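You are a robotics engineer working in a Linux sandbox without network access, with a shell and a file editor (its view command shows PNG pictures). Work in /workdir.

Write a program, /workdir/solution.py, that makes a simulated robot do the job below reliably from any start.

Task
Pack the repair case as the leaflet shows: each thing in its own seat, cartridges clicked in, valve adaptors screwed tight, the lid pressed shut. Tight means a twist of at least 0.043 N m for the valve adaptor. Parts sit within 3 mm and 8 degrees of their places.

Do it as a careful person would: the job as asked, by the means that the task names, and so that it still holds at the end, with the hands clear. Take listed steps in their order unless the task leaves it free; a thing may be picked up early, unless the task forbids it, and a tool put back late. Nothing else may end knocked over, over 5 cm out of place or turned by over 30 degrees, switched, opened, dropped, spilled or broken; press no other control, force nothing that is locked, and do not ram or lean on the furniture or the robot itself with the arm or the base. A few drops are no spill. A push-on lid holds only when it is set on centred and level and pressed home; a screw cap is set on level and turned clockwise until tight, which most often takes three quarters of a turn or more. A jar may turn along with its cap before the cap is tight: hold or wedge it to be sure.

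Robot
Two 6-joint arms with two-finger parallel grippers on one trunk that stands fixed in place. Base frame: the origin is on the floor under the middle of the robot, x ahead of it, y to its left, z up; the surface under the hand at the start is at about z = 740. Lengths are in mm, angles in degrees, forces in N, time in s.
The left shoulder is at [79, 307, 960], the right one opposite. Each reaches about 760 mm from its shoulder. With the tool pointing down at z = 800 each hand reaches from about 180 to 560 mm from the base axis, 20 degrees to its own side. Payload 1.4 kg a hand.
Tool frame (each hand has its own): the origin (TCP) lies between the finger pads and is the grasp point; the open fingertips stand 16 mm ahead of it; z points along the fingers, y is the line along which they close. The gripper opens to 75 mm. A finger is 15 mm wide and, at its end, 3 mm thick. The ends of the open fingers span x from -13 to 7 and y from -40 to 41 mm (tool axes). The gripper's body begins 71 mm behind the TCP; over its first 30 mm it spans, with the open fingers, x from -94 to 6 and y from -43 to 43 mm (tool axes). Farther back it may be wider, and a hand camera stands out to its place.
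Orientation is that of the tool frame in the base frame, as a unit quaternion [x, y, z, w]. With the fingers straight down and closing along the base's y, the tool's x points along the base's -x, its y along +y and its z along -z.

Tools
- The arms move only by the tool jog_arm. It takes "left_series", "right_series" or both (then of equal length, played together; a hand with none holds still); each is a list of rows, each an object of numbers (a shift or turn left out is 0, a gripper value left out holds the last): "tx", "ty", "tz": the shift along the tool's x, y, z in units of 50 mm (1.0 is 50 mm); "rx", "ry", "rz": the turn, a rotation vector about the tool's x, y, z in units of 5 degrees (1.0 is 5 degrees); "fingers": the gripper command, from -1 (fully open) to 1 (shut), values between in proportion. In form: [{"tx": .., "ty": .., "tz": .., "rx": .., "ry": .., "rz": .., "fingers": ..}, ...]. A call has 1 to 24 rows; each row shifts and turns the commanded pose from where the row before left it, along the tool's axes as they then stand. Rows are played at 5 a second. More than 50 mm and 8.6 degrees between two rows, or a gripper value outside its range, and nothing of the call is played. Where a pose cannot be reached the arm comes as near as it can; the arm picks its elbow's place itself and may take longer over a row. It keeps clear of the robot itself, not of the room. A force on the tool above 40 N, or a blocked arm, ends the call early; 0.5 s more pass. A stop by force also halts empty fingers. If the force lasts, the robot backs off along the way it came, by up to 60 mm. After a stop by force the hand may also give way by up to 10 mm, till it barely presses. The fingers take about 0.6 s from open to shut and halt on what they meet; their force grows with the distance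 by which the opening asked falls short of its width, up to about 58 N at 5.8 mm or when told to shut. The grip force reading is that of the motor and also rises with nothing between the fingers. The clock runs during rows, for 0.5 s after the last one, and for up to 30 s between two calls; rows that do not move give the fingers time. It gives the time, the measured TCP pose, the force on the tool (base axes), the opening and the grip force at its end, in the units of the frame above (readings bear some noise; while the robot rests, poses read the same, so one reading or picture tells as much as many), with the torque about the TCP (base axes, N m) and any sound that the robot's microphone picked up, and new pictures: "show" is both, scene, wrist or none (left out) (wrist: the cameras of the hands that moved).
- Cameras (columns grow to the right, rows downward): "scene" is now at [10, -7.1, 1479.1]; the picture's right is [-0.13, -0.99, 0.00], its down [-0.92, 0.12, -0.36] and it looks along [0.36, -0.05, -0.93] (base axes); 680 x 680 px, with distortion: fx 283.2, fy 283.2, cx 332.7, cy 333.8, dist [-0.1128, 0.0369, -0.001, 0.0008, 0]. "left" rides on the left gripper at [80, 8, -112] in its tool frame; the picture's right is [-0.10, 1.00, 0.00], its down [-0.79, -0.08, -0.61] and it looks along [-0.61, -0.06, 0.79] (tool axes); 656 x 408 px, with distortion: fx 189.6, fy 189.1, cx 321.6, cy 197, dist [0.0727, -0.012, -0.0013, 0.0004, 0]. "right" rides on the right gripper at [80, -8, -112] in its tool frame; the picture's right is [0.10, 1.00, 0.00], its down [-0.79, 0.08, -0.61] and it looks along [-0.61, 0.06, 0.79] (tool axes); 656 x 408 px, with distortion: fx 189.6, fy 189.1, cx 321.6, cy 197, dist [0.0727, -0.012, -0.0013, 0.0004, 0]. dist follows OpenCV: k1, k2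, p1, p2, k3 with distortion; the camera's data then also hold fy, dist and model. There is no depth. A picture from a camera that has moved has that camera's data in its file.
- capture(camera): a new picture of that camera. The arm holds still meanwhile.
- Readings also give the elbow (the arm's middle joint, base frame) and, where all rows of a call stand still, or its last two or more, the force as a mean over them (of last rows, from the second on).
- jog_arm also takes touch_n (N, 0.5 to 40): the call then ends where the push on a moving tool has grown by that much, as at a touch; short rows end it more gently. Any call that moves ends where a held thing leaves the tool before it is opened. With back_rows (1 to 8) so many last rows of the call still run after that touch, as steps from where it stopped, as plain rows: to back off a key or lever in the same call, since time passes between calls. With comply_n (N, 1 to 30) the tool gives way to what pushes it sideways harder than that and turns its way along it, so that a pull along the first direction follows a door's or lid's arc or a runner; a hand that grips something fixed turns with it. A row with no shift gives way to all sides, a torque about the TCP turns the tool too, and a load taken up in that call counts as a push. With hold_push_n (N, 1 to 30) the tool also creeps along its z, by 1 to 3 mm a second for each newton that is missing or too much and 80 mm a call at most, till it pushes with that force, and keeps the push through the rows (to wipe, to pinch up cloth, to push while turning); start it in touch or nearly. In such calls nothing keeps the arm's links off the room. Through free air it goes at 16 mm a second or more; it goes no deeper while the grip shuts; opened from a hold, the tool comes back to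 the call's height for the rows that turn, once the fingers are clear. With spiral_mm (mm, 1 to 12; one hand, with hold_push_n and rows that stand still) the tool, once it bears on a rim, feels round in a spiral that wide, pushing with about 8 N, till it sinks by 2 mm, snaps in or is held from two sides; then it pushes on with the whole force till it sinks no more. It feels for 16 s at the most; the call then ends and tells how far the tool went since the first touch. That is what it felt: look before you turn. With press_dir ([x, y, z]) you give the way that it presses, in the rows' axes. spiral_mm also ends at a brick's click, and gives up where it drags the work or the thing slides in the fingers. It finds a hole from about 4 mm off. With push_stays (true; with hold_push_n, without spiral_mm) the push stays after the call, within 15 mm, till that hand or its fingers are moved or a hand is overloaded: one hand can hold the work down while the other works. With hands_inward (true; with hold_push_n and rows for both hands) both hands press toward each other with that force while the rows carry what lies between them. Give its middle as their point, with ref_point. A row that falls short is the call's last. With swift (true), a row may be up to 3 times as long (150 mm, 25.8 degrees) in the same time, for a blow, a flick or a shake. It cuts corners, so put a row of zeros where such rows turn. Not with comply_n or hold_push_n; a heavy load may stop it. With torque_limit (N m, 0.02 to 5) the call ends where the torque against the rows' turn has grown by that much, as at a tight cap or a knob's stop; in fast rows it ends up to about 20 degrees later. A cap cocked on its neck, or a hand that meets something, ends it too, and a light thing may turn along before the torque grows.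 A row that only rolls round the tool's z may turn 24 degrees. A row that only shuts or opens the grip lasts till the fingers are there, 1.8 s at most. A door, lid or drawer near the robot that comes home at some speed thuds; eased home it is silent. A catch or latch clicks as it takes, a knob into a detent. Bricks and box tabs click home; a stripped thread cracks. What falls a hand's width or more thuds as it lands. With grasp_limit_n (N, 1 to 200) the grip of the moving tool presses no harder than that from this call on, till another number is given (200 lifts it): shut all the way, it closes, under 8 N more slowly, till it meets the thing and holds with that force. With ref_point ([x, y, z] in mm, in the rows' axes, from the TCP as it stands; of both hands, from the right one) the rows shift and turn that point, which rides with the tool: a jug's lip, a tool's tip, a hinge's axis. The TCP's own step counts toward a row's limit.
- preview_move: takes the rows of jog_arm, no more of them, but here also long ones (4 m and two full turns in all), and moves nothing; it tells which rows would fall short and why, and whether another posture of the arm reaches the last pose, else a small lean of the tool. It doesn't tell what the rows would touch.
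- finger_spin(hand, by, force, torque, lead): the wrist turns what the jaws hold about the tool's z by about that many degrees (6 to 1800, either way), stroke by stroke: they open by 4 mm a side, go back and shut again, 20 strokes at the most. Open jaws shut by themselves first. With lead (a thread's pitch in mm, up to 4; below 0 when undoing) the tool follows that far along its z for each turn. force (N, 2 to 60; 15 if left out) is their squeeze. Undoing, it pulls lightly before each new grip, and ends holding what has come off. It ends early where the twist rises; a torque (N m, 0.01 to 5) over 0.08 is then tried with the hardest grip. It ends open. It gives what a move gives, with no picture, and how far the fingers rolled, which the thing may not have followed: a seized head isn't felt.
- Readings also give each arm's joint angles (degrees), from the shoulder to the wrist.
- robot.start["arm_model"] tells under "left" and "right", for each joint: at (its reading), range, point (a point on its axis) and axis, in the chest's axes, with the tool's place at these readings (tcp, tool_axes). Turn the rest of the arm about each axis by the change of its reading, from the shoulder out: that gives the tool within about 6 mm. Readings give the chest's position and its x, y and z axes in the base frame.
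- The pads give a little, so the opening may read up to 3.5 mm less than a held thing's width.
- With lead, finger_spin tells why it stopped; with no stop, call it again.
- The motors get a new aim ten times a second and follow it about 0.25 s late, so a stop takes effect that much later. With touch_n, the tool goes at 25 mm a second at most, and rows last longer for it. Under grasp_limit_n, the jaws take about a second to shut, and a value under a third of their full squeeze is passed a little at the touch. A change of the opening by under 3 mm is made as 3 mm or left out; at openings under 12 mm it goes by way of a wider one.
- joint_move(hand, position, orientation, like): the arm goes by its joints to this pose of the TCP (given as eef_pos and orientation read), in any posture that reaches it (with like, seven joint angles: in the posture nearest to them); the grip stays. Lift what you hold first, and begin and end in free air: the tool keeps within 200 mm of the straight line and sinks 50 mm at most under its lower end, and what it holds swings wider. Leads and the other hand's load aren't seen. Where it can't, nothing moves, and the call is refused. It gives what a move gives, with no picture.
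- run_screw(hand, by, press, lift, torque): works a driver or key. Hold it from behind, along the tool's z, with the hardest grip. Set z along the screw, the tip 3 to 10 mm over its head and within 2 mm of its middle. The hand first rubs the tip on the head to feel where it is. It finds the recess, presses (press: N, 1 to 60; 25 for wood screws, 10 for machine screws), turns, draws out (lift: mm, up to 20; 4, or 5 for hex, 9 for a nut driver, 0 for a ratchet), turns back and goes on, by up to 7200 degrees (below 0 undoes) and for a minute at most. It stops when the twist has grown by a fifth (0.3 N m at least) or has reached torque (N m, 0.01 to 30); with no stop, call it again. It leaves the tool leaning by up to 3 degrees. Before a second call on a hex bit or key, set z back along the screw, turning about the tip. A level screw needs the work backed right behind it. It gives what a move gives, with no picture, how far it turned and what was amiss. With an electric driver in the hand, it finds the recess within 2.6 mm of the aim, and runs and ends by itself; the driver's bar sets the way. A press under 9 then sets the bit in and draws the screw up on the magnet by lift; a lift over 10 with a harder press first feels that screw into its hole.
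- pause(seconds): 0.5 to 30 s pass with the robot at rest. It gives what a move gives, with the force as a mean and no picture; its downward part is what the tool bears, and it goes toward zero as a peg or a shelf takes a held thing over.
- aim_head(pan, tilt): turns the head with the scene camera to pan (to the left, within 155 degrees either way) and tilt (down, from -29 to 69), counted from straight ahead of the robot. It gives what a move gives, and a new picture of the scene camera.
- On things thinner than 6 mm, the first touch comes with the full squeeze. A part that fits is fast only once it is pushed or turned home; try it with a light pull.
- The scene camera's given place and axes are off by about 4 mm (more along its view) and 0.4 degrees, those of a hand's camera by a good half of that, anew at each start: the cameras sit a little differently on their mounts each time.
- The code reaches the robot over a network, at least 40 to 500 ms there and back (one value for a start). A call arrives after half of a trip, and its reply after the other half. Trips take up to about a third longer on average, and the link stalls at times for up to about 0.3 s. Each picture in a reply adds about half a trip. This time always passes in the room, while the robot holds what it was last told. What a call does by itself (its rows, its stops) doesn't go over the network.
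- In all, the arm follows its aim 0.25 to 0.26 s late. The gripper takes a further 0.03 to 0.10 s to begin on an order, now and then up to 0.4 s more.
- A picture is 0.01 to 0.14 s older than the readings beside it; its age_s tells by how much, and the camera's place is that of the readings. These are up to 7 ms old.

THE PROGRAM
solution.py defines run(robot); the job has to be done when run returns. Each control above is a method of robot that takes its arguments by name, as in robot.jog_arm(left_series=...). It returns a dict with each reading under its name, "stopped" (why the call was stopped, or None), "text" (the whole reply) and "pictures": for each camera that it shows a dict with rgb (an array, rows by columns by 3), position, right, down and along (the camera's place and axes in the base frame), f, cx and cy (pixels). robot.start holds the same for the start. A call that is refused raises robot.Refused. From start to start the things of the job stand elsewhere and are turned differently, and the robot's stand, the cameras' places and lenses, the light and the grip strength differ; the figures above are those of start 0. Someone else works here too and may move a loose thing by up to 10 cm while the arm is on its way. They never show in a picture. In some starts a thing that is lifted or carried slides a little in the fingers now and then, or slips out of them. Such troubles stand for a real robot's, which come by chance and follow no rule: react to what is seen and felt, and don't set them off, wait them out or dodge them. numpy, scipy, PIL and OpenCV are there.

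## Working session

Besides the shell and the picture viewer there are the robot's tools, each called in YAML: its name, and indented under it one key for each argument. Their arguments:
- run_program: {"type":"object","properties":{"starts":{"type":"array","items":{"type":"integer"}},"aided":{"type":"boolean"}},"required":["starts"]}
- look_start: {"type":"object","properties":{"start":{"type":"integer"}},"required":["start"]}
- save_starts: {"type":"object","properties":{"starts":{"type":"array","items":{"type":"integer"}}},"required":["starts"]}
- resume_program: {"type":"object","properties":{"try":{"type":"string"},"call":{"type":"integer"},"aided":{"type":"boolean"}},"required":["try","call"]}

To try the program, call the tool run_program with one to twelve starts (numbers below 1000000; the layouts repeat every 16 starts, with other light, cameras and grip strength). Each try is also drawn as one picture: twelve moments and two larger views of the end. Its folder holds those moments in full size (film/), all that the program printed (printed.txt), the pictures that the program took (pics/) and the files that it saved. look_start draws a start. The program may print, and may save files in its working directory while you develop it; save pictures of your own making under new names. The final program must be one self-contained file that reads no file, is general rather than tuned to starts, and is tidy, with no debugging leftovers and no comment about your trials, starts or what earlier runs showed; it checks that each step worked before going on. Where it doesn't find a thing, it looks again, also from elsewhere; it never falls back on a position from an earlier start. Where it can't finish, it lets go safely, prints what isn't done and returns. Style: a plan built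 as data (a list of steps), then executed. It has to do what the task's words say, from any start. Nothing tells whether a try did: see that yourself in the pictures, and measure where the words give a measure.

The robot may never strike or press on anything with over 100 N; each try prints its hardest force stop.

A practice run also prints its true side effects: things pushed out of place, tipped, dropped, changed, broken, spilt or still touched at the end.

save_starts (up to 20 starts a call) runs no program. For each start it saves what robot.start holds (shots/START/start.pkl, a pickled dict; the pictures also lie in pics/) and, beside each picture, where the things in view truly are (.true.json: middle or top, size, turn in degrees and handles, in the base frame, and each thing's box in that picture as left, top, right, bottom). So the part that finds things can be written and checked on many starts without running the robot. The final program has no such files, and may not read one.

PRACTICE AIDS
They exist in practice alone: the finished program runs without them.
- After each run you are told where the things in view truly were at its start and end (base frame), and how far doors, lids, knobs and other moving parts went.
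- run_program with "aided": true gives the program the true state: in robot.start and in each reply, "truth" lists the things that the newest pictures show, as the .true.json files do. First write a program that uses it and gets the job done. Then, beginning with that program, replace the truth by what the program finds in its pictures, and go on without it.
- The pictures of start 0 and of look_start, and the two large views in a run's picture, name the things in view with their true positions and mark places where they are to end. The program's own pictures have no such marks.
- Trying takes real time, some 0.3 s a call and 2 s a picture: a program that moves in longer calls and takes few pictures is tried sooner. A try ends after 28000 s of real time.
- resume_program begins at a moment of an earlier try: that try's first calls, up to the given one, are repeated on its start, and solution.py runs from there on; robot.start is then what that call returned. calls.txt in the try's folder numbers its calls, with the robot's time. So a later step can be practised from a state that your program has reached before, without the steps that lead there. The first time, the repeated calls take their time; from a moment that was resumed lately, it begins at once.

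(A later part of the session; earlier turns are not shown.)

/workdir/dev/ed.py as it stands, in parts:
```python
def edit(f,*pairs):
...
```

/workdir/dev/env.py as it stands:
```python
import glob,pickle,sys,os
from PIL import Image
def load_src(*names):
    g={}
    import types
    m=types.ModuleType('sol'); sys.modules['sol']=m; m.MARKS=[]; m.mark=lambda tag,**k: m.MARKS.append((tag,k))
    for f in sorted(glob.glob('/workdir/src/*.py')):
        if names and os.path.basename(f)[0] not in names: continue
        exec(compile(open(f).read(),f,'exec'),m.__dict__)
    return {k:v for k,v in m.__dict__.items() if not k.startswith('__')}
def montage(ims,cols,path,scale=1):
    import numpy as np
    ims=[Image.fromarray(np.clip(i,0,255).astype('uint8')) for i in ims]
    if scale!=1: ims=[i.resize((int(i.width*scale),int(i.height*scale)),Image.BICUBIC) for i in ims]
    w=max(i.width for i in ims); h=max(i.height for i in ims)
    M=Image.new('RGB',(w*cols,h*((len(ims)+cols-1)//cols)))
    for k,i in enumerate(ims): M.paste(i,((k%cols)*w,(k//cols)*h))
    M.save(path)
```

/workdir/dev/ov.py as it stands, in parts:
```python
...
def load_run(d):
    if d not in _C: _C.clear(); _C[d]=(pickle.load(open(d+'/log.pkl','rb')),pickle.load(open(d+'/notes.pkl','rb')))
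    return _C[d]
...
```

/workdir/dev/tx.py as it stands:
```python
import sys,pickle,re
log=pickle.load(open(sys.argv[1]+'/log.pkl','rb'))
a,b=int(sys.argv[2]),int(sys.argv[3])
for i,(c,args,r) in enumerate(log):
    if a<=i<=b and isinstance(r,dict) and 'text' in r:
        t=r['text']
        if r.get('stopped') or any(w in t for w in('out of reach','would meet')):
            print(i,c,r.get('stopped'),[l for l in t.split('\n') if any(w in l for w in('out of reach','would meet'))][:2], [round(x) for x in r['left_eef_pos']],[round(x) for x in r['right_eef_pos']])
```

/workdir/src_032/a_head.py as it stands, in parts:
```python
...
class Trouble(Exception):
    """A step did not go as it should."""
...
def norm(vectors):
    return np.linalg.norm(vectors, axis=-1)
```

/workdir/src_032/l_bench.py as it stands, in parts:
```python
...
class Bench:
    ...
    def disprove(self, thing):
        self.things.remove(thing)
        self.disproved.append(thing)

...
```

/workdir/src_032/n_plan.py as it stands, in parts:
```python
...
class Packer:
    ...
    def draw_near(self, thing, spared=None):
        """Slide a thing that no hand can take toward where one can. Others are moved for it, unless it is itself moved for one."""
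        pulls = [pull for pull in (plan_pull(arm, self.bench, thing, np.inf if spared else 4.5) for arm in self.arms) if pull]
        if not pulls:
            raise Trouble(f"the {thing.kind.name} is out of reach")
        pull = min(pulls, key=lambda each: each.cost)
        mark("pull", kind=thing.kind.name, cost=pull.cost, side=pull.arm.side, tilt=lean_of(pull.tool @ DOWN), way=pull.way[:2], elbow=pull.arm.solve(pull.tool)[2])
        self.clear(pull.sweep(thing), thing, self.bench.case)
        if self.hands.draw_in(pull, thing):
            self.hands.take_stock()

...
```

```bash
cd /workdir/dev; python3 - <<'E'
from ov import *
np.set_printoptions(precision=1,suppress=True,linewidth=200)
log,notes=load_run('../runs/033_start43')
for i in range(222,246):
    c,a,r=log[i]
    side='right' if 'right_series' in a or a.get('hand')=='right' else 'left'
    tr=[(t['centre'],t['yaw'],t['tilt']) for t in r.get('truth',[]) if 'cartridge' in t['name']]
    print(i,c,side,len(a.get(side+'_series',[])),{k:v for k,v in a.items() if 'series' not in k and k not in('position','orientation','like')},r['time_s'],r[side+'_eef_pos'],r[side+'_width'],r[side+'_grip_force'],r['stopped'],r.get('heard'),tr)
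E
ls ../runs/033_start43 ../runs/033_start43/film | head -30
```

```text
222 jog_arm right 20 {} 519.8 [434.9, -199.9, 809.1] 28.9 0.0 None None [([230.0, -213.0, 751.0], -120.0, 0), ([435.0, -197.0, 759.0], -93.0, 2)]
223 jog_arm right 1 {} 521.2 [435.0, -200.3, 809.1] 51.9 0.0 None None [([230.0, -213.0, 751.0], -120.0, 0), ([435.0, -197.0, 759.0], -93.0, 2)]
224 jog_arm right 15 {} 524.9 [226.5, -206.4, 798.7] 51.9 0.0 None None [([230.0, -213.0, 751.0], -120.0, 0), ([435.0, -197.0, 759.0], -93.0, 2)]
225 jog_arm right 1 {'show': 'wrist'} 525.7 [226.5, -206.4, 798.8] 51.9 0.1 None None [([230.0, -213.0, 751.0], -120.0, 0), ([435.0, -197.0, 759.0], -93.0, 2)]
226 jog_arm right 10 {} 530.2 [237.6, -202.0, 768.9] 51.9 0.1 None None [([230.0, -213.0, 751.0], -120.0, 0), ([435.0, -197.0, 759.0], -93.0, 2)]
227 jog_arm right 9 {} 532.7 [226.8, -210.0, 757.4] 51.9 0.0 None None [([230.0, -213.0, 751.0], -120.0, 0), ([435.0, -197.0, 759.0], -93.0, 2)]
228 jog_arm right 3 {} 533.9 [226.8, -210.1, 757.3] 51.9 0.1 None None [([230.0, -213.0, 751.0], -120.0, 0), ([435.0, -197.0, 759.0], -93.0, 2)]
229 jog_arm right 1 {'show': 'wrist'} 534.9 [226.8, -210.1, 757.3] 51.9 0.1 None None [([230.0, -213.0, 751.0], -120.0, 0), ([435.0, -197.0, 759.0], -93.0, 2)]
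230 jog_arm right 4 {'grasp_limit_n': 60} 537.0 [226.8, -210.2, 757.3] 20.8 57.8 None None [([230.0, -212.0, 751.0], -121.0, 0), ([435.0, -197.0, 759.0], -93.0, 2)]
231 jog_arm right 7 {} 539.0 [234.5, -203.9, 765.5] 20.8 58.5 None None [([238.0, -206.0, 759.0], -121.0, 3), ([435.0, -197.0, 759.0], -93.0, 2)]
232 jog_arm right 9 {} 541.4 [235.3, -204.9, 788.3] 0.0 40.5 stopped in row 8 (right hand): the held thing left the tool; the commanded pose is now the measured one None [([182.0, -172.0, 748.0], -118.0, 38), ([435.0, -197.0, 759.0], -93.0, 2)]
233 jog_arm right 1 {} 542.5 [235.2, -204.7, 788.3] 10.0 0.1 None thud [([321.0, -41.0, 12.0], 33.0, 67), ([435.0, -197.0, 759.0], -93.0, 2)]
234 jog_arm right 18 {} 546.7 [235.4, -205.6, 829.2] 10.0 0.0 None None [([321.0, -41.0, 11.0], 33.0, 68), ([435.0, -197.0, 759.0], -93.0, 2)]
235 jog_arm right 9 {} 549.1 [235.7, -205.3, 850.7] 10.0 0.1 None None [([321.0, -41.0, 11.0], 33.0, 68), ([435.0, -197.0, 759.0], -93.0, 2)]
236 joint_move right 0 {'hand': 'right'} 550.0 [235.8, -205.4, 850.6] 10.0 0.0 None None [([321.0, -41.0, 11.0], 33.0, 68), ([435.0, -197.0, 759.0], -93.0, 2)]
237 jog_arm right 23 {} 555.3 [161.7, -510.7, 1012.9] 10.0 0.1 None None [([321.0, -41.0, 11.0], 33.0, 68), ([435.0, -197.0, 759.0], -93.0, 2)]
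238 aim_head left 0 {'pan': 0, 'tilt': 60} 556.4 [171.1, 526.4, 1012.1] 33.0 0.1 None None [([321.0, -41.0, 11.0], 33.0, 68), ([435.0, -197.0, 759.0], -93.0, 2)]
239 jog_arm right 1 {} 566.7 [161.9, -510.8, 1013.0] 0.0 44.6 None None [([321.0, -41.0, 11.0], 33.0, 68), ([435.0, -197.0, 759.0], -93.0, 2)]
240 jog_arm right 14 {} 570.2 [330.5, -720.0, 926.4] 0.0 44.3 None None [([321.0, -41.0, 11.0], 33.0, 68), ([435.0, -197.0, 759.0], -93.0, 2)]
241 jog_arm right 1 {'show': 'wrist'} 571.0 [330.5, -720.1, 926.4] 0.0 44.8 None None [([321.0, -41.0, 11.0], 33.0, 68), ([435.0, -197.0, 759.0], -93.0, 2)]
242 jog_arm left 1 {} 573.4 [171.0, 526.4, 1012.0] 0.0 9.6 None None [([321.0, -41.0, 11.0], 33.0, 68), ([435.0, -197.0, 759.0], -93.0, 2)]
243 jog_arm right 14 {} 576.9 [162.4, -511.6, 1015.1] 0.0 44.3 None None [([321.0, -41.0, 11.0], 33.0, 68), ([435.0, -197.0, 759.0], -93.0, 2)]
244 jog_arm left 20 {} 581.6 [276.3, 220.0, 876.4] 0.0 9.6 None None [([321.0, -41.0, 11.0], 33.0, 68), ([435.0, -197.0, 759.0], -93.0, 2)]
245 jog_arm left 1 {'show': 'wrist'} 582.4 [276.2, 219.7, 876.4] 0.0 9.1 None None [([435.0, -197.0, 759.0], -93.0, 2)]
../runs/033_start43:
calls.txt
film
film.png
log.pkl
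notes.pkl
pics
printed.txt
solution.py

../runs/033_start43/film:
00_0s.png
01_100s.png
02_192s.png
03_308s.png
04_587s.png
05_744s.png
06_1025s.png
07_1410s.png
08_1939s.png
09_2265s.png
10_2650s.png
11_2799s.png
```

View /workdir/runs/033_start43/film.png

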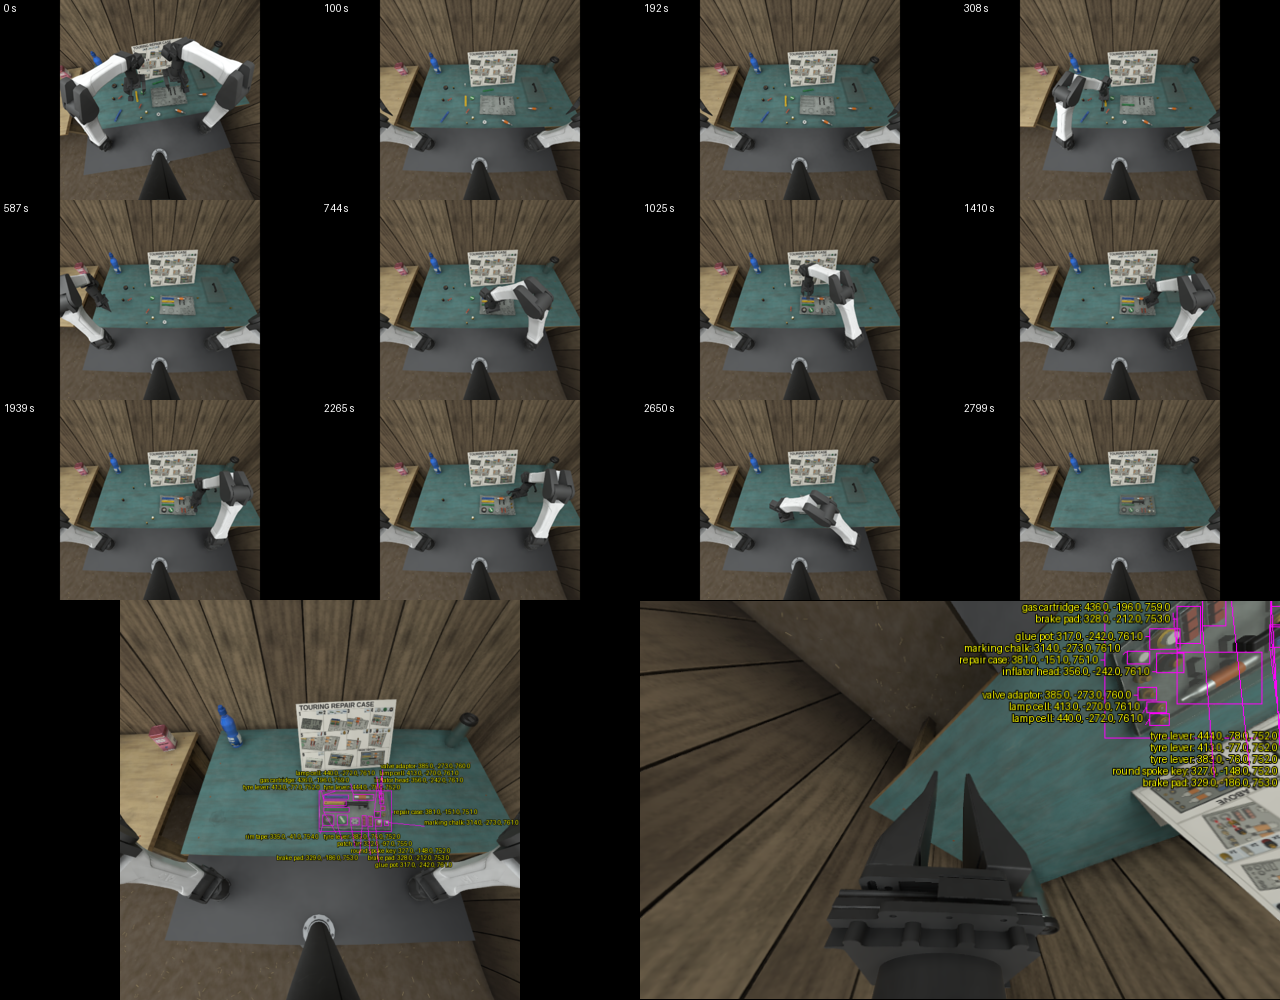

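```bash
cd /workdir/dev; cat > lf.py <<'E'
from ov import *
import glob
np.set_printoptions(precision=0,suppress=True,linewidth=220)
for d in sorted(sum((glob.glob('../runs/'+p+'*') for p in ('021','024','026','027','028','029','03')),[])):
    try: log,notes=load_run(d)
    except Exception: continue
    ns=sum(t=='shut' for t,i,k in notes)
    ev=[]
    for i,(c,a,r) in enumerate(log):
        if isinstance(r,dict) and 'left the tool' in str(r.get('stopped')):
            side='right' if 'right_series' in a else 'left'
            sh=[(j,k) for t,j,k in notes if t in('shut','closed') and j<=i]
            pl=[k for t,j,k in notes if t=='plan' and j<=i]
            kind=pl[-1]['kind'] if pl else '?'
            w=kind.split()[-1]
            def tr(j): return [(t['centre'],t['tilt']) for t in log[j][2].get('truth',[]) if w in t['name'] and norm(np.subtract(t['centre'][:2],r[side+'_eef_pos'][:2]))<250]
            print(d[-11:],i,kind,'nth',len(sh),'/',ns,'calls after shut',i-sh[-1][0],'dt %.1f'%(r['time_s']-log[sh[-1][0]][2]['time_s']),'tcp',np.array(r[side+'_eef_pos']),'grip',log[i-1][2][side+'_grip_force'],r['stopped'][8:18],tr(i),tr(min(i+3,len(log)-1)))
    sl=[(i,k['why']) for t,i,k in notes if t=='trouble' and 'slipped' in k['why']]
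    if sl: print(d[-11:],sl)
E
python3 lf.py | cut -c1-300
```

```text
021_start13 364 cartridge nth 7 / 34 calls after shut 6 dt 13.5 tcp [ 410. -321.  829.] grip 53.8 in row 8 ( [([359.0, -351.0, 775.0], 10)] [([359.0, -351.0, 775.0], 10)]
024_start14 [(840, 'the spoke key has slipped in the fingers')]
029_start39 [(901, 'the chalk has slipped in the fingers')]
030_start30 [(301, 'the green lever has slipped in the fingers'), (1183, 'the lamp cell has slipped in the fingers')]
031_start36 453 cartridge nth 17 / 39 calls after shut 2 dt 4.4 tcp [ 408. -316.  786.] grip 53.0 in row 7 ( [([407.0, -315.0, 751.0], 30)] [([407.0, -315.0, 751.0], 30)]
032_start40 1200 lid nth 55 / 33 calls after shut 3 dt 7.8 tcp [ 502. -421.  837.] grip 60.0 in row 9 ( [] []
033_start43 232 cartridge nth 6 / 30 calls after shut 2 dt 4.4 tcp [ 235. -205.  788.] grip 58.5 in row 8 ( [([182.0, -172.0, 748.0], 38), ([435.0, -197.0, 759.0], 2)] [([321.0, -41.0, 11.0], 68), ([435.0, -197.0, 759.0], 2)]
033_start43 1065 lid nth 51 / 30 calls after shut 2 dt 4.4 tcp [ 537. -510.  840.] grip 58.3 in row 8 ( [] []
033_start45 [(175, 'the cartridge has slipped in the fingers')]
```

```bash
cd /workdir/dev; python3 show.py ../runs/033_start43 "green" | fold -w 220 | head -12; python3 tx.py ../runs/033_start43 55 80 | cut -c1-250;  python3 show.py ../runs/033_start43 "chalk" | fold -w 220 | head -30; python3 show.py ../runs/033_start45 "cartridge 1" | fold -w 220 | head -20;  python3 show.py ../runs/033_start45 "pad 1" | fold -w 220 | head -40
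```

```text
begin55 kind=lay in green lever | plan55 kind=green lever cost=5.2 side=right direct tilt=.0 | thing58 0.64 [1.8 .3 .1 .0 .0 -.2] | touch61 rise=.0 elbow=49 lean=.1 finely | thing62 0.64 [-.0 -.4 -.0 .0 .0 -.0] | trouble
68 why=the arm was stopped | follow72 score=.9 change=.0 .0 -.0 -.0 .0 .0 | plan72 kind=green lever cost=14.7 side=right direct tilt=.0 | thing76 0.67 [2.4 -.5 -.1 .0 .0 -.4] | touch79 rise=.4 elbow=50 lean=.3 finely | t
hing80 0.62 [-.7 .1 .6 .0 .0 .1] | shut90 opening=6.9 off=.1 .6 tips=9.2 | again93 likeness=None | load93 0.79 [-.4 1.0 .1 -.0 -.0 -.2] | held96 0.43 | over96 gap=14.7 change=.0 2.3 .0 -1.2 1.1 .1 lean=.4 | shoved102 dep
th=3.0 past=1.4 1.0 corner=-1.0 -1.0 | held104 0.32 | sunk104 elbow=92 lean=.4 gaps=-5.7 -5.0 off=-.8 -.7 -1.3 -.3 -.3 -.3 | packed107 score=.5 off=1.1 -1.6 3.1 | 

begin926 kind=stand in chalk | plan926 kind=chalk cost=14.1 side=left tilt=23 | thing932 0.83 [8.4 2.9 -7.9 .0 -.0 -.0] | touch935 rise=2.1 elbow=56 lean=22 | thing936 0.72 [19.0 .3 -14.4 -.0 .0 -.0] | shut937 opening=10
.9 off=.1 1.8 tips=.2 | plan944 kind=chalk cost=1.6 side=right direct tilt=.0 | thing949 0.89 [4.1 -1.0 -1.2 15.5 89 -15.5] | plan949 kind=chalk cost=29 side=left tilt=.0 | thing955 0.97 [-2.4 .4 -1.7 -.0 .0 .7] | touch9
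58 rise=.4 elbow=55 lean=.3 | thing959 0.92 [1.4 -.7 -1.6 -.0 -.0 -.6] | shut960 opening=10.9 off=-2.1 2.2 tips=-.1 | plan967 kind=chalk cost=19.9 side=left tilt=37 | thing970 0.97 [-1.9 -.2 -3.5 -.0 -.0 .2] | touch973 r
ise=-1.9 elbow=97 lean=39 | thing974 0.96 [-.6 -2.1 -6.3 -.0 -.0 -.2] | shut980 opening=10.9 off=-6.8 -3.0 tips=3.2 | plan988 kind=chalk cost=1.6 side=right direct tilt=.0 | thing993 0.90 [.3 4.7 -4.8 .0 .0 .0] | touch99
6 rise=-.1 elbow=66 lean=.3 finely | thing997 0.84 [-1.0 .5 -.9 .0 .0 -.0] | shut1000 opening=10.8 off=-.1 .5 tips=11.8 | again1003 likeness=None | load1003 0.45 [.4 -.5 -.0 .0 .0 .0] | held1006 0.76 | over1006 gap=17.4 
change=.0 4.2 .0 -2.1 .3 .0 lean=.8 | held1011 0.77 | over1011 gap=16.9 change=.0 4.1 .0 .4 .4 .0 lean=.7 | held1015 0.76 | sunk1015 elbow=126 lean=.9 gaps=1.7 1.9 off=-1.2 1.9 10.8 -.4 -.7 .4 | held1017 0.68 | over1017 
gap=9.2 change=.0 2.5 .0 5.0 .4 .0 lean=1.2 | held1021 0.52 | over1021 gap=8.7 change=.0 2.2 .0 .6 .2 .0 lean=1.0 | held1024 0.26 | sunk1024 elbow=126 lean=1.9 gaps=-10.5 -10.2 off=.3 -1.4 -1.3 -1.4 -1.0 .4 | packed1027 
score=.8 off=-.3 -.3 -2.5 | 

begin153 kind=click in cartridge 1 | plan153 kind=cartridge cost=3.2 side=right direct tilt=7.5 | thing158 0.73 [-3.8 -2.4 -2.4 -.0 .0 2.0] | touch161 rise=1.4 elbow=116 lean=7.3 finely | thing162 0.70 [-.3 .1 .1 -.0 .0 
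.2] | shut166 opening=21 off=2.8 .1 tips=4.0 | again169 likeness=None | load169 0.80 [.2 .2 -.0 -.0 .0 .6] | held172 0.05/0.18@1 | again175 likeness=-5.2 -4.2 10.2 26 13.0 | load175 0.75 [2.7 1.0 -2.9 -.0 .0 .4] | troubl
e175 why=the cartridge has slipped in the fingers | follow184 score=.8 change=-1.1 -2.2 -.1 -.0 .0 .3 | plan184 kind=cartridge cost=4.3 side=right direct tilt=.0 | thing187 0.76 [-4.4 .1 -2.6 -.0 -.0 -.4] | touch190 rise
=2.8 elbow=133 lean=.5 finely | thing191 0.78 [1.0 2.3 3.3 -.0 -.0 -.5] | shut195 opening=21 off=2.7 .2 tips=4.1 | again198 likeness=None | load198 0.77 [.0 -.3 .0 -.0 .0 -.1] | held201 0.41 | over201 gap=11.4 change=.0 
1.7 .0 -.9 4.0 -.5 lean=.9 | held207 0.38 | over207 gap=12.6 change=.0 1.7 .0 .6 -.8 .2 lean=.8 | held211 0.39 | sunk211 elbow=82 lean=1.4 gaps=-15.6 -14.6 off=.8 -1.1 -1.2 -.4 -1.2 .2 | 

begin359 kind=lay in brake pad 1 | plan359 kind=brake pad cost=7.7 side=left direct tilt=7.5 | thing364 0.84 [-2.7 2.5 -5.1 -.0 -.0 -.0] | touch367 rise=1.4 elbow=79 lean=7.7 finely | thing368 0.85 [.1 -1.5 -2.5 -.0 -.0 
.1] | shut375 opening=9.9 off=-12.1 -1.0 tips=5.2 | again378 likeness=None | load378 0.92 [-.4 -.1 .0 -.0 -.0 .7] | held381 0.56 | over381 gap=5.2 change=.0 .6 .0 -3.9 -.6 -.8 lean=1.3 | held388 0.59 | over388 gap=8.7 ch
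ange=.0 1.0 .0 -.7 -1.2 .1 lean=1.3 | shoved397 depth=3.5 past=-.1 2.2 corner=-1.0 -1.0 | held399 0.71 | sunk399 elbow=64 lean=6.2 gaps=-.7 .9 off=-9.9 -.7 4.6 1.1 1.9 2.1 | held401 0.65 | over401 gap=17.2 change=.0 2.1 
.0 3.8 8.6 -.9 lean=13.8 rough | held404 0.54 | over404 gap=12.3 change=.0 1.3 .0 -1.1 -3.7 -.4 lean=1.7 | held411 0.67 | over411 gap=8.4 change=.0 1.1 .0 5.8 .0 .1 lean=1.3 | held418 0.60 | over418 gap=-.5 change=.0 .1 
.0 6.7 .8 .3 lean=1.4 rough | held420 0.56 | over420 gap=1.6 change=.0 .2 .0 -4.7 -.6 .1 lean=.4 | held427 0.47 | over427 gap=5.3 change=.0 1.0 .0 8.0 1.5 .3 lean=1.4 | held430 0.47 | over430 gap=-3.2 change=.0 -.2 .0 -1
.1 .2 .1 lean=1.6 rough | held432 0.37/0.41@-1 | over432 gap=8.3 change=.0 1.1 .0 -3.6 1.3 .0 lean=1.0 | trouble438 why=the brake pad cannot be brought over its seat | follow449 score=.8 change=-1.6 -2.0 -.1 -.0 .0 -.2 |
 plan449 kind=brake pad cost=7.7 side=right direct tilt=15.0 | thing453 0.79 [7.3 2.8 -.6 .0 -.0 -1.2] | touch456 rise=-3.1 elbow=53 lean=15.2 finely | thing457 0.81 [-2.5 -.3 .5 .0 .0 .1] | shut460 opening=9.1 off=-13.7
 .5 tips=6.3 | again463 likeness=None | load463 0.58 [.8 1.4 .0 -.0 .0 -.0] | held465 0.53 | over465 gap=15.0 change=.0 2.9 .0 -1.7 3.7 .1 lean=.6 | held468 0.54 | over468 gap=16.0 change=.0 2.9 .0 -.4 .2 .1 lean=.6 | sh
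oved470 depth=3.1 past=-2.9 -2.0 corner=1.0 1.0 | held472 0.38 | sunk472 elbow=128 lean=14.3 gaps=-4.6 -4.5 off=-.8 .3 -.0 .5 -.1 .5 | packed475 score=.6 off=.1 .7 -1.1 | 
```

```bash
cd /workdir; cat src/l_bench.py
```

```text
# ---------------------------------------------------------------- what is on the bench

FIXTURE_SLOPE = 1.8


class Bench:
    """The case, the things and the fixtures, as they were last seen."""

    def __init__(self):
        self.case, self.things, self.formerly, self.disproved = None, [], [], []
        self.fixtures = np.zeros(MAP_SHAPE, np.uint8)
        self.firm, self.beyond, self.painters = np.zeros(MAP_SHAPE, bool), False, {}
        stamp(self.fixtures, DECK.moved(shift(-14)), MAP_CORNER, base=BENCH_Z)
        for side in SIGNS:
            cv2.circle(self.fixtures, (arm_base(side)[:2] - MAP_CORNER).astype(int).tolist(), 60, 255, -1)

    def survey(self, picture):
        """Learn from the head's picture where the case is, where the bench ends, and what tall things stand on it."""
        self.case = find_case(picture, paint_case)
        if self.case is None:
            raise Trouble("the case does not show")
        search = Search(picture, [CASE_SHELL.moved(self.case)])
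        outline = cv2.convexHull(np.argwhere(search.top)[:, ::-1].astype(np.int32))
        within = cv2.fillConvexPoly(np.zeros(search.top.shape, np.uint8), outline, 1)
        intruding = (cv2.erode(within, disc(8)) > 0) & ~search.top & (np.cumsum(search.top, axis=1) > 12)
        heights = FIXTURE_SLOPE * COARSE * cv2.distanceTransform(np.uint8(~search.top), cv2.DIST_L2, 3)
        heights = np.minimum(heights, 255).astype(np.uint8) * grown(intruding.astype(np.uint8), 6)
        self.fixtures = np.maximum(self.fixtures, cv2.resize(heights, MAP_SHAPE[::-1]))
        self.firm = cv2.resize(search.top.astype(np.uint8), MAP_SHAPE[::-1]) > 0
        self.beyond = grown(np.uint8(search.top), 16) == 0

    def loose(self, kind=None):
        return [thing for thing in self.things if thing.seat is None and kind in (None, thing.kind)]

    def packed(self):
        return [thing for thing in self.things if thing.seat is not None]

    def painter(self):
        """A function that paints the case with the things that are packed in it."""
        packed = tuple(self.packed())
        if packed not in self.painters:
            self.painters = {packed: case_painter(joined([CASE_MESH, *(thing.kind.mesh.moved(thing.seat) for thing in packed)]))}
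        return self.painters[packed]

    def missing(self):
        return [kind for kind in KINDS.values() for _ in kind.seats[sum(thing.kind is kind for thing in self.things):]]

    def search(self, picture, known=()):
        packed = [thing.mesh for thing in self.packed()]
        return Search(picture, [CASE_SHELL.moved(self.case @ np.diag([1.05, 1.08, 1, 1])), *packed], self.beyond).pass_over(known)

    def update(self, picture):
        """Find the loose things anew in the head's picture, and return the doubtful finds. Things at the rim of what
        it shows stay as they were known."""
        def in_plain_view(thing):
            return sample(plain, [(thing.centre[:2] - MAP_CORNER) / COARSE]).any()

        search = self.search(picture)
        plain = cv2.erode(search.top.astype(np.uint8), disc(4))
        self.formerly, self.things = self.loose(), self.packed()
        finds = search.things(self.missing())
        self.adopt(finds, SURE)
        self.adopt([Find(thing, thing.kind.mesh, likeness=1) for thing in self.formerly if not in_plain_view(thing)])
        return [find for find in finds if find.thing not in self.things and find.thing.kind in self.missing()]

    def trust(self, find):
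        """A find's likeness, raised where such a thing was known and lowered where a close look has not shown it."""
        def count(things):
            return sum(thing.kind is find.thing.kind and norm(thing.centre - find.thing.centre) < 18 for thing in things)

        return find.likeness + 0.05 * count(self.formerly) - 0.06 * count(self.disproved)

    def adopt(self, finds, least_trust=0.0):
        """Take up the most trusted finds of things that are missing."""
        for find in sorted(finds, key=self.trust, reverse=True):
            if find.thing.kind in self.missing() and self.trust(find) > least_trust:
                self.things += [find.thing] * all(norm(other.centre - find.thing.centre) > 24 for other in self.things)

    def disprove(self, thing):
        self.things.remove(thing)
        self.disproved.append(thing)

    def follow_case(self, picture):
        """Find the case anew in the head's picture, unless it shows where it was."""
        found = match(picture, self.painter(), picture.view_of(self.case), [8, 8, 0.1, 0.05, 0.05, 3], (4, 2.5, 1.6, 1.0, 0.7))
        case = picture.camera @ found.view if found.score > 0.5 else find_case(picture, self.painter())
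        mark("follow", score=found.score, change=None if case is None else to_six(inverse(self.case) @ case))
        if case is not None:
            self.move_case(case)

    def move_case(self, case):
        for thing in self.packed():
            thing.pose = case @ inverse(self.case) @ thing.pose
        self.case = case

    def backdrop(self, picture, *but):
        """What a picture would show of the case and of the things packed in it."""
        image = np.zeros_like(picture.rgb) + BENCH_COLOUR
        packed = sorted((thing for thing in self.packed() if thing not in but), key=lambda thing: -norm(thing.centre - picture.camera[:3, 3]))
        case = paint_case(picture, picture.view_of(self.case), 2)
        if case is not None:
            image[case.window][case.cover > 0.5] = cv2.GaussianBlur(case.colour, (0, 0), 0.4)[case.cover > 0.5]
        for drawing in filter(None, (draw(picture, thing.mesh.moved(inverse(picture.camera))) for thing in packed)):
            image[drawing.window] = drawing.colour + (1 - drawing.cover[..., None]) * image[drawing.window]
        return image

    def meshes(self, *but):
        return [thing.mesh for thing in self.things if thing not in but]

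    def terrain(self, *but):
        case = [] if self.case is None else [CASE_MESH.moved(self.case)]
        return Terrain(self.fixtures, case + [thing.bulk for thing in self.things if thing not in but])

    def in_the_way(self, points):
        """The loose things that come near some points."""
        def meets(thing):
            return (np.abs(carry(inverse(thing.pose), points) - thing.kind.middle) < thing.kind.size / 2 + 12).all(-1).any()

        return list(filter(meets, self.loose()))

    def free_rests(self, thing, terrain, toward, kept_free=(), count=10):
        """Poses in which a thing has room on the bench, at places that are well within reach and spread out."""
        kind, spots = thing.kind, np.mgrid[250:540:20, -560:561:20].reshape(2, -1).T
        blocked = np.uint8((terrain.tight > 0) | ~self.firm)
        for point in kept_free:
            cv2.circle(blocked, (point[:2] - MAP_CORNER).astype(int).tolist(), 8, 1, -1)
        ways = [turn_z(yaw) @ rest for rest in kind.rests() for yaw in Thing(kind, rest).headings(30)]
        rests, reach = shift(*spots.T, BENCH_Z)[:, None] @ ways, reaches(spots)
        room = on_map(cv2.distanceTransform(1 - blocked, cv2.DIST_L2, 3), carry(rests, spots_on(kind.bulk, 24))).min(2) - 20
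        cost = (norm(spots - thing.pose[:2, 3]) + norm(spots - toward[:2])) / 4 + np.abs(reach - 380).min(0) / 3
        cost = np.where((room > 0).any(1), cost - 2 * np.minimum(room, 30).mean(1), np.inf)
        chosen = []
        for number in range(count):
            best = (cost + number % 2 * 3 * np.maximum(reach.max(0) - 470, 0)).argmin()
            chosen += list(rests[best, (room[best] > 0) & np.isfinite(cost[best])])
            cost[norm(spots - spots[best]) < 70] = np.inf
        return chosen
```

```bash
cd /workdir/dev; python3 - <<'E'
from ed import edit
edit('../src/n_plan.py',('''        if not pulls:
            raise Trouble(f"the {thing.kind.name} is out of reach")
''','''        if not pulls:
            if spared is None:
                self.bench.disprove(thing)
            raise Trouble(f"the {thing.kind.name} is out of reach")
'''))
E
cd ..; grep -n '' src/*.py | awk -F: '{l=$0; sub(/^[^:]*:[^:]*:/,"",l); if (length(l)>128 && l !~ /^ *mark\(/) print length(l) " " $0}' | sed 's#src/##' | cut -c1-230
```

```text
129 d_cam.py:56:        return (np.minimum(u, self.width - 1 - u) > margin) & (np.minimum(v, self.height - 1 - v) > margin) & (seen[..., 2] > 20)
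129 g_parts.py:34:        "rim tape": turned((12, 0), (20.7, 0, soot), (20.7, 16, soot), (13, 16, slate), (12, 16, (165, 125, 92)), (12, 0, card)),
137 g_parts.py:35:        "patch tin": turned((0, 0), (18.5, 0, steel), (18.5, 11, (120, 120, 120)), (19.2, 11, green), (19.2, 17, green), (0, 17, green)),
129 g_parts.py:36:        "spoke key": turned((4.4, 0), (14.7, 0, steel), (14.7, 12, (105, 108, 106)), (4.4, 12, (150, 150, 150)), (4.4, 0, soot)),
132 g_parts.py:40:        "inflator head": turned((0, 0), (8.5, 0, soot), (8.5, 14, (75, 20, 16)), (10, 14, soot), (10, 21.6, soot), (5, 21.6, slate),
133 g_parts.py:42:        "lamp cell": turned((0, 0), (5.7, 0, soot), (5.7, 19.5, soot), (5.7, 28.5, dull_brass), (1.9, 28.5, brass), (1.9, 30, white),
132 g_parts.py:50:                       *(box(xs, (-6.6, 6.6), (0, 15.7), BLACK) for xs in ((-45.4, -34.7), (34.7, 45.4)))]).moved(shift(z=LID_TOP)),
134 g_parts.py:51:        "green lever": lever_mesh((45, 112, 62)), "yellow lever": lever_mesh((180, 140, 40)), "blue lever": lever_mesh((55, 85, 155)),
140 g_search.py:138:        near = (real * (0.4 + 0.6 * weight[..., None]))[row:row + want.shape[0], column:column + want.shape[1]][grown(drawing.cover, 2) > 0]
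139 g_search.py:141:        return Find(Thing(thing.kind, moved), look, gain, overlap[row, column] / math.sqrt(energy[row, column] * (near ** 2).sum() + 1e-6))
131 g_search.py:146:            return max((self.fit(thing.turned(turn), look, reach) for turn in turns for look in looks), key=lambda find: find.gain)
138 g_search.py:152:            find = best(thing, thing.headings(15 if kind.size[0] > 60 else 30), looks_of(kind), 2 + int(np.ptp(pixels, axis=0).max() / 2))
132 g_search.py:175:                key, places = (pixels.tobytes(), kind), self.picture.at_height(pixels[::1 + len(pixels) // 100], BENCH_Z + 8)[:, :2]
142 g_search.py:207:        find = max((self.best_fit(kind, pixels[tiles == tile]) for tile in np.unique(tiles)), key=lambda find: find.gain * find.likeness ** 2)
131 h_arm.py:60:        """How far tool poses have to move ahead for the robot, going by its own readings, to hold some spots clear of its deck."""
129 h_arm.py:62:        return np.where((np.abs(z - 826) < 35 + margin / 2) & (np.abs(y) < 450 + margin), 170 + margin - x, 0).max(-1, initial=0)
132 h_arm.py:123:            aims = aims + [self.bend(angles + self.offsets, self.load.foot, [0, 0, self.load.thing.kind.weight]) for angles in aims]
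130 h_arm.py:140:        return np.where(ways > 0, *(TRAIL[way] + np.multiply.outer(reach, TRAIL_GROWTH[way] * SHOULDER_ALONE) for way in (1, -1)))
130 h_arm.py:143:        """How far the aim has to lie beyond the joints for a point of the tool to push with a force, in the base frame's axes."""
131 h_arm.py:149:        On the way it may bear on something, with a point and a force. Firmly, the shoulder ends with a push on what is in the way.
135 h_arm.py:155:        aims = ends + ways * self.friction(path, ways) + (np.array([self.bend(joints, *bearing) for joints in path]) if bearing else 0)
132 h_arm.py:166:        return self.follow(self.solve(np.array([between(start, goal, share * (1.6 - 0.6 * share)) for share in shares])), **options)
129 i_room.py:32:    columns, rows = np.moveaxis(np.clip(points[..., :2] - MAP_CORNER + 0.5, 0, np.array(MAP_SHAPE[::-1]) - 1).astype(int), -1, 0)
131 k_grasp.py:55:    """How awkward tool poses are for an arm, for rough and for fine work: infinite where it does not get there or meets something.
129 k_grasp.py:98:    """Where an arm takes a thing and, unless it goes straight to its seat, where the tool sets it down and how it then rests."""
135 k_reach.py:69:        points = np.vstack([carry(self.tool, BODY_SPOTS), carry(self.tool, finger_spots(self.opening)[::3]), spots_on(thing.bulk, 12)])
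140 k_reach.py:76:    places = carry(thing.pose, np.unique(np.mgrid[-1:2, -1:2, :1].reshape(3, -1).T * 0.26 * size * (size > 90), axis=0) + thing.kind.middle)
139 k_reach.py:78:    number, heading, tilt, roll = np.array(list(itertools.product(range(len(places)), range(-180, 180, 12), range(8, 77, 4), (-90, 90)))).T
133 k_reach.py:93:    """The best way for an arm to draw a thing toward its easy reach with its fingertips, or None. What rolls is drawn lengthwise."""
134 k_reach.py:96:        return max(norm((end - base)[:2]) - 450, 0) / 12 + max(260 - end[0], 0) / 6 + max(30 - on_map(room, spots + way).min(), 0) / 3
143 k_reach.py:106:    opening, tools, tips, leads = handle_hooks(thing) if thing.kind is LID else fingertip_holds(thing, angle_of(*(thing.centre - base)[1::-1]))
134 k_reach.py:111:            total = cost + norm(leads) - leads @ way[:2] / length + awkward(way) + rolls * length * abs(math.sin(math.radians(angle)))
129 l_bench.py:42:            self.painters = {packed: case_painter(joined([CASE_MESH, *(thing.kind.mesh.moved(thing.seat) for thing in packed)]))}
130 l_bench.py:50:        return Search(picture, [CASE_SHELL.moved(self.case @ np.diag([1.05, 1.08, 1, 1])), *packed], self.beyond).pass_over(known)
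142 l_bench.py:99:        packed = sorted((thing for thing in self.packed() if thing not in but), key=lambda thing: -norm(thing.centre - picture.camera[:3, 3]))
129 m_hands.py:7:LENGTHWISE_DOWN, CROSSWISE_DOWN = [(share / 4, 1) for share in range(4, -1, -1)], [(0, share / 10) for share in range(9, -1, -1)]
132 m_hands.py:171:        """Measure, over the bare bench, where the held thing sits in the fingers. At first its height in them is known by touch."""
134 m_hands.py:230:        opening = next((width + more for more in (30, 22, 16) if terrain.room(carry(low, finger_spots(width + more + 8)), True) > -1),
129 m_hands.py:280:        found, score = measured(picture, kind.mesh, thing.pose, [8, 8, 3, 0.05, 0.05, 0.01 if thing.round else 12], (2.5, *FINE),
131 m_hands.py:323:        turn = 0.0 if thing.kind.spins == ROUND and not lying else wrapped(yaw_of(thing.pose, 2 * lying) - yaw_of(rest, 2 * lying))
130 m_hands.py:333:        """Whether the held thing sits in the fingers as it was measured. The lid sags in them, so its handle is measured anew."""
148 m_hands.py:345:        """Bring the held thing to where the shoulder alone takes it to a pose in the case. Tells whether it has stayed in the fingers as it was."""
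138 m_hands.py:385:        tools = place @ pose(-corner * kind.size / 2) @ np.array([leaning(kind, corner, *np.multiply(lean, kind.lean)) for lean in leans])
129 m_hands.py:389:        """Stand the lid's low corner in the case, slide it to the end wall and then to the long wall, laying it down after each.
129 m_hands.py:400:            self.check(arm, arm.glide(pose(way * (LID.margin + LID_OVERSHOOT)) @ arm.tool, 2.5, bearing=(load.foot, [0, 0, -3])))
133 m_hands.py:408:        """Dip the held thing's low corner into its seat, shove it against the two walls there, and lay the thing down from there."""
130 m_hands.py:420:        """Bring the held thing over its seat by the hand's camera and lower it in, then press harder and harder till it snaps."""
183 m_hands.py:429:                entry = entry @ pose(-kind.margin * corner + [0, 0, LID_HEADROOM if kind is LID else -1]) @ turn_z(75 * sum(offset) / kind.size[0]) @ leaning(kind, corner, *kind.lean)
139 m_hands.py:445:                entered = gaps.mean() < -1.5 if kind is LID else gaps.max() < -0.6 * kind.rim and aside < 5 and (unmoved or kind.grip > 20)
132 n_plan.py:24:        way = np.vstack([carry(between(bench.case, goal, share), CASE_SPOTS * [1.05, 1.08, 1]) for share in np.linspace(0.2, 1, 5)])
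130 n_plan.py:54:        return plan_move(self.arms, thing, place, seating, terrain, rests, self.shunned, aside=len(kept_free) > 0 or thing.astray)
131 n_plan.py:72:        """Slide a thing that no hand can take toward where one can. Others are moved for it, unless it is itself moved for one."""
130 n_plan.py:111:        return next((thing for thing in self.bench.packed() if thing.kind is kind and norm((thing.seat - seat)[:2, 3]) < 1), None)
```

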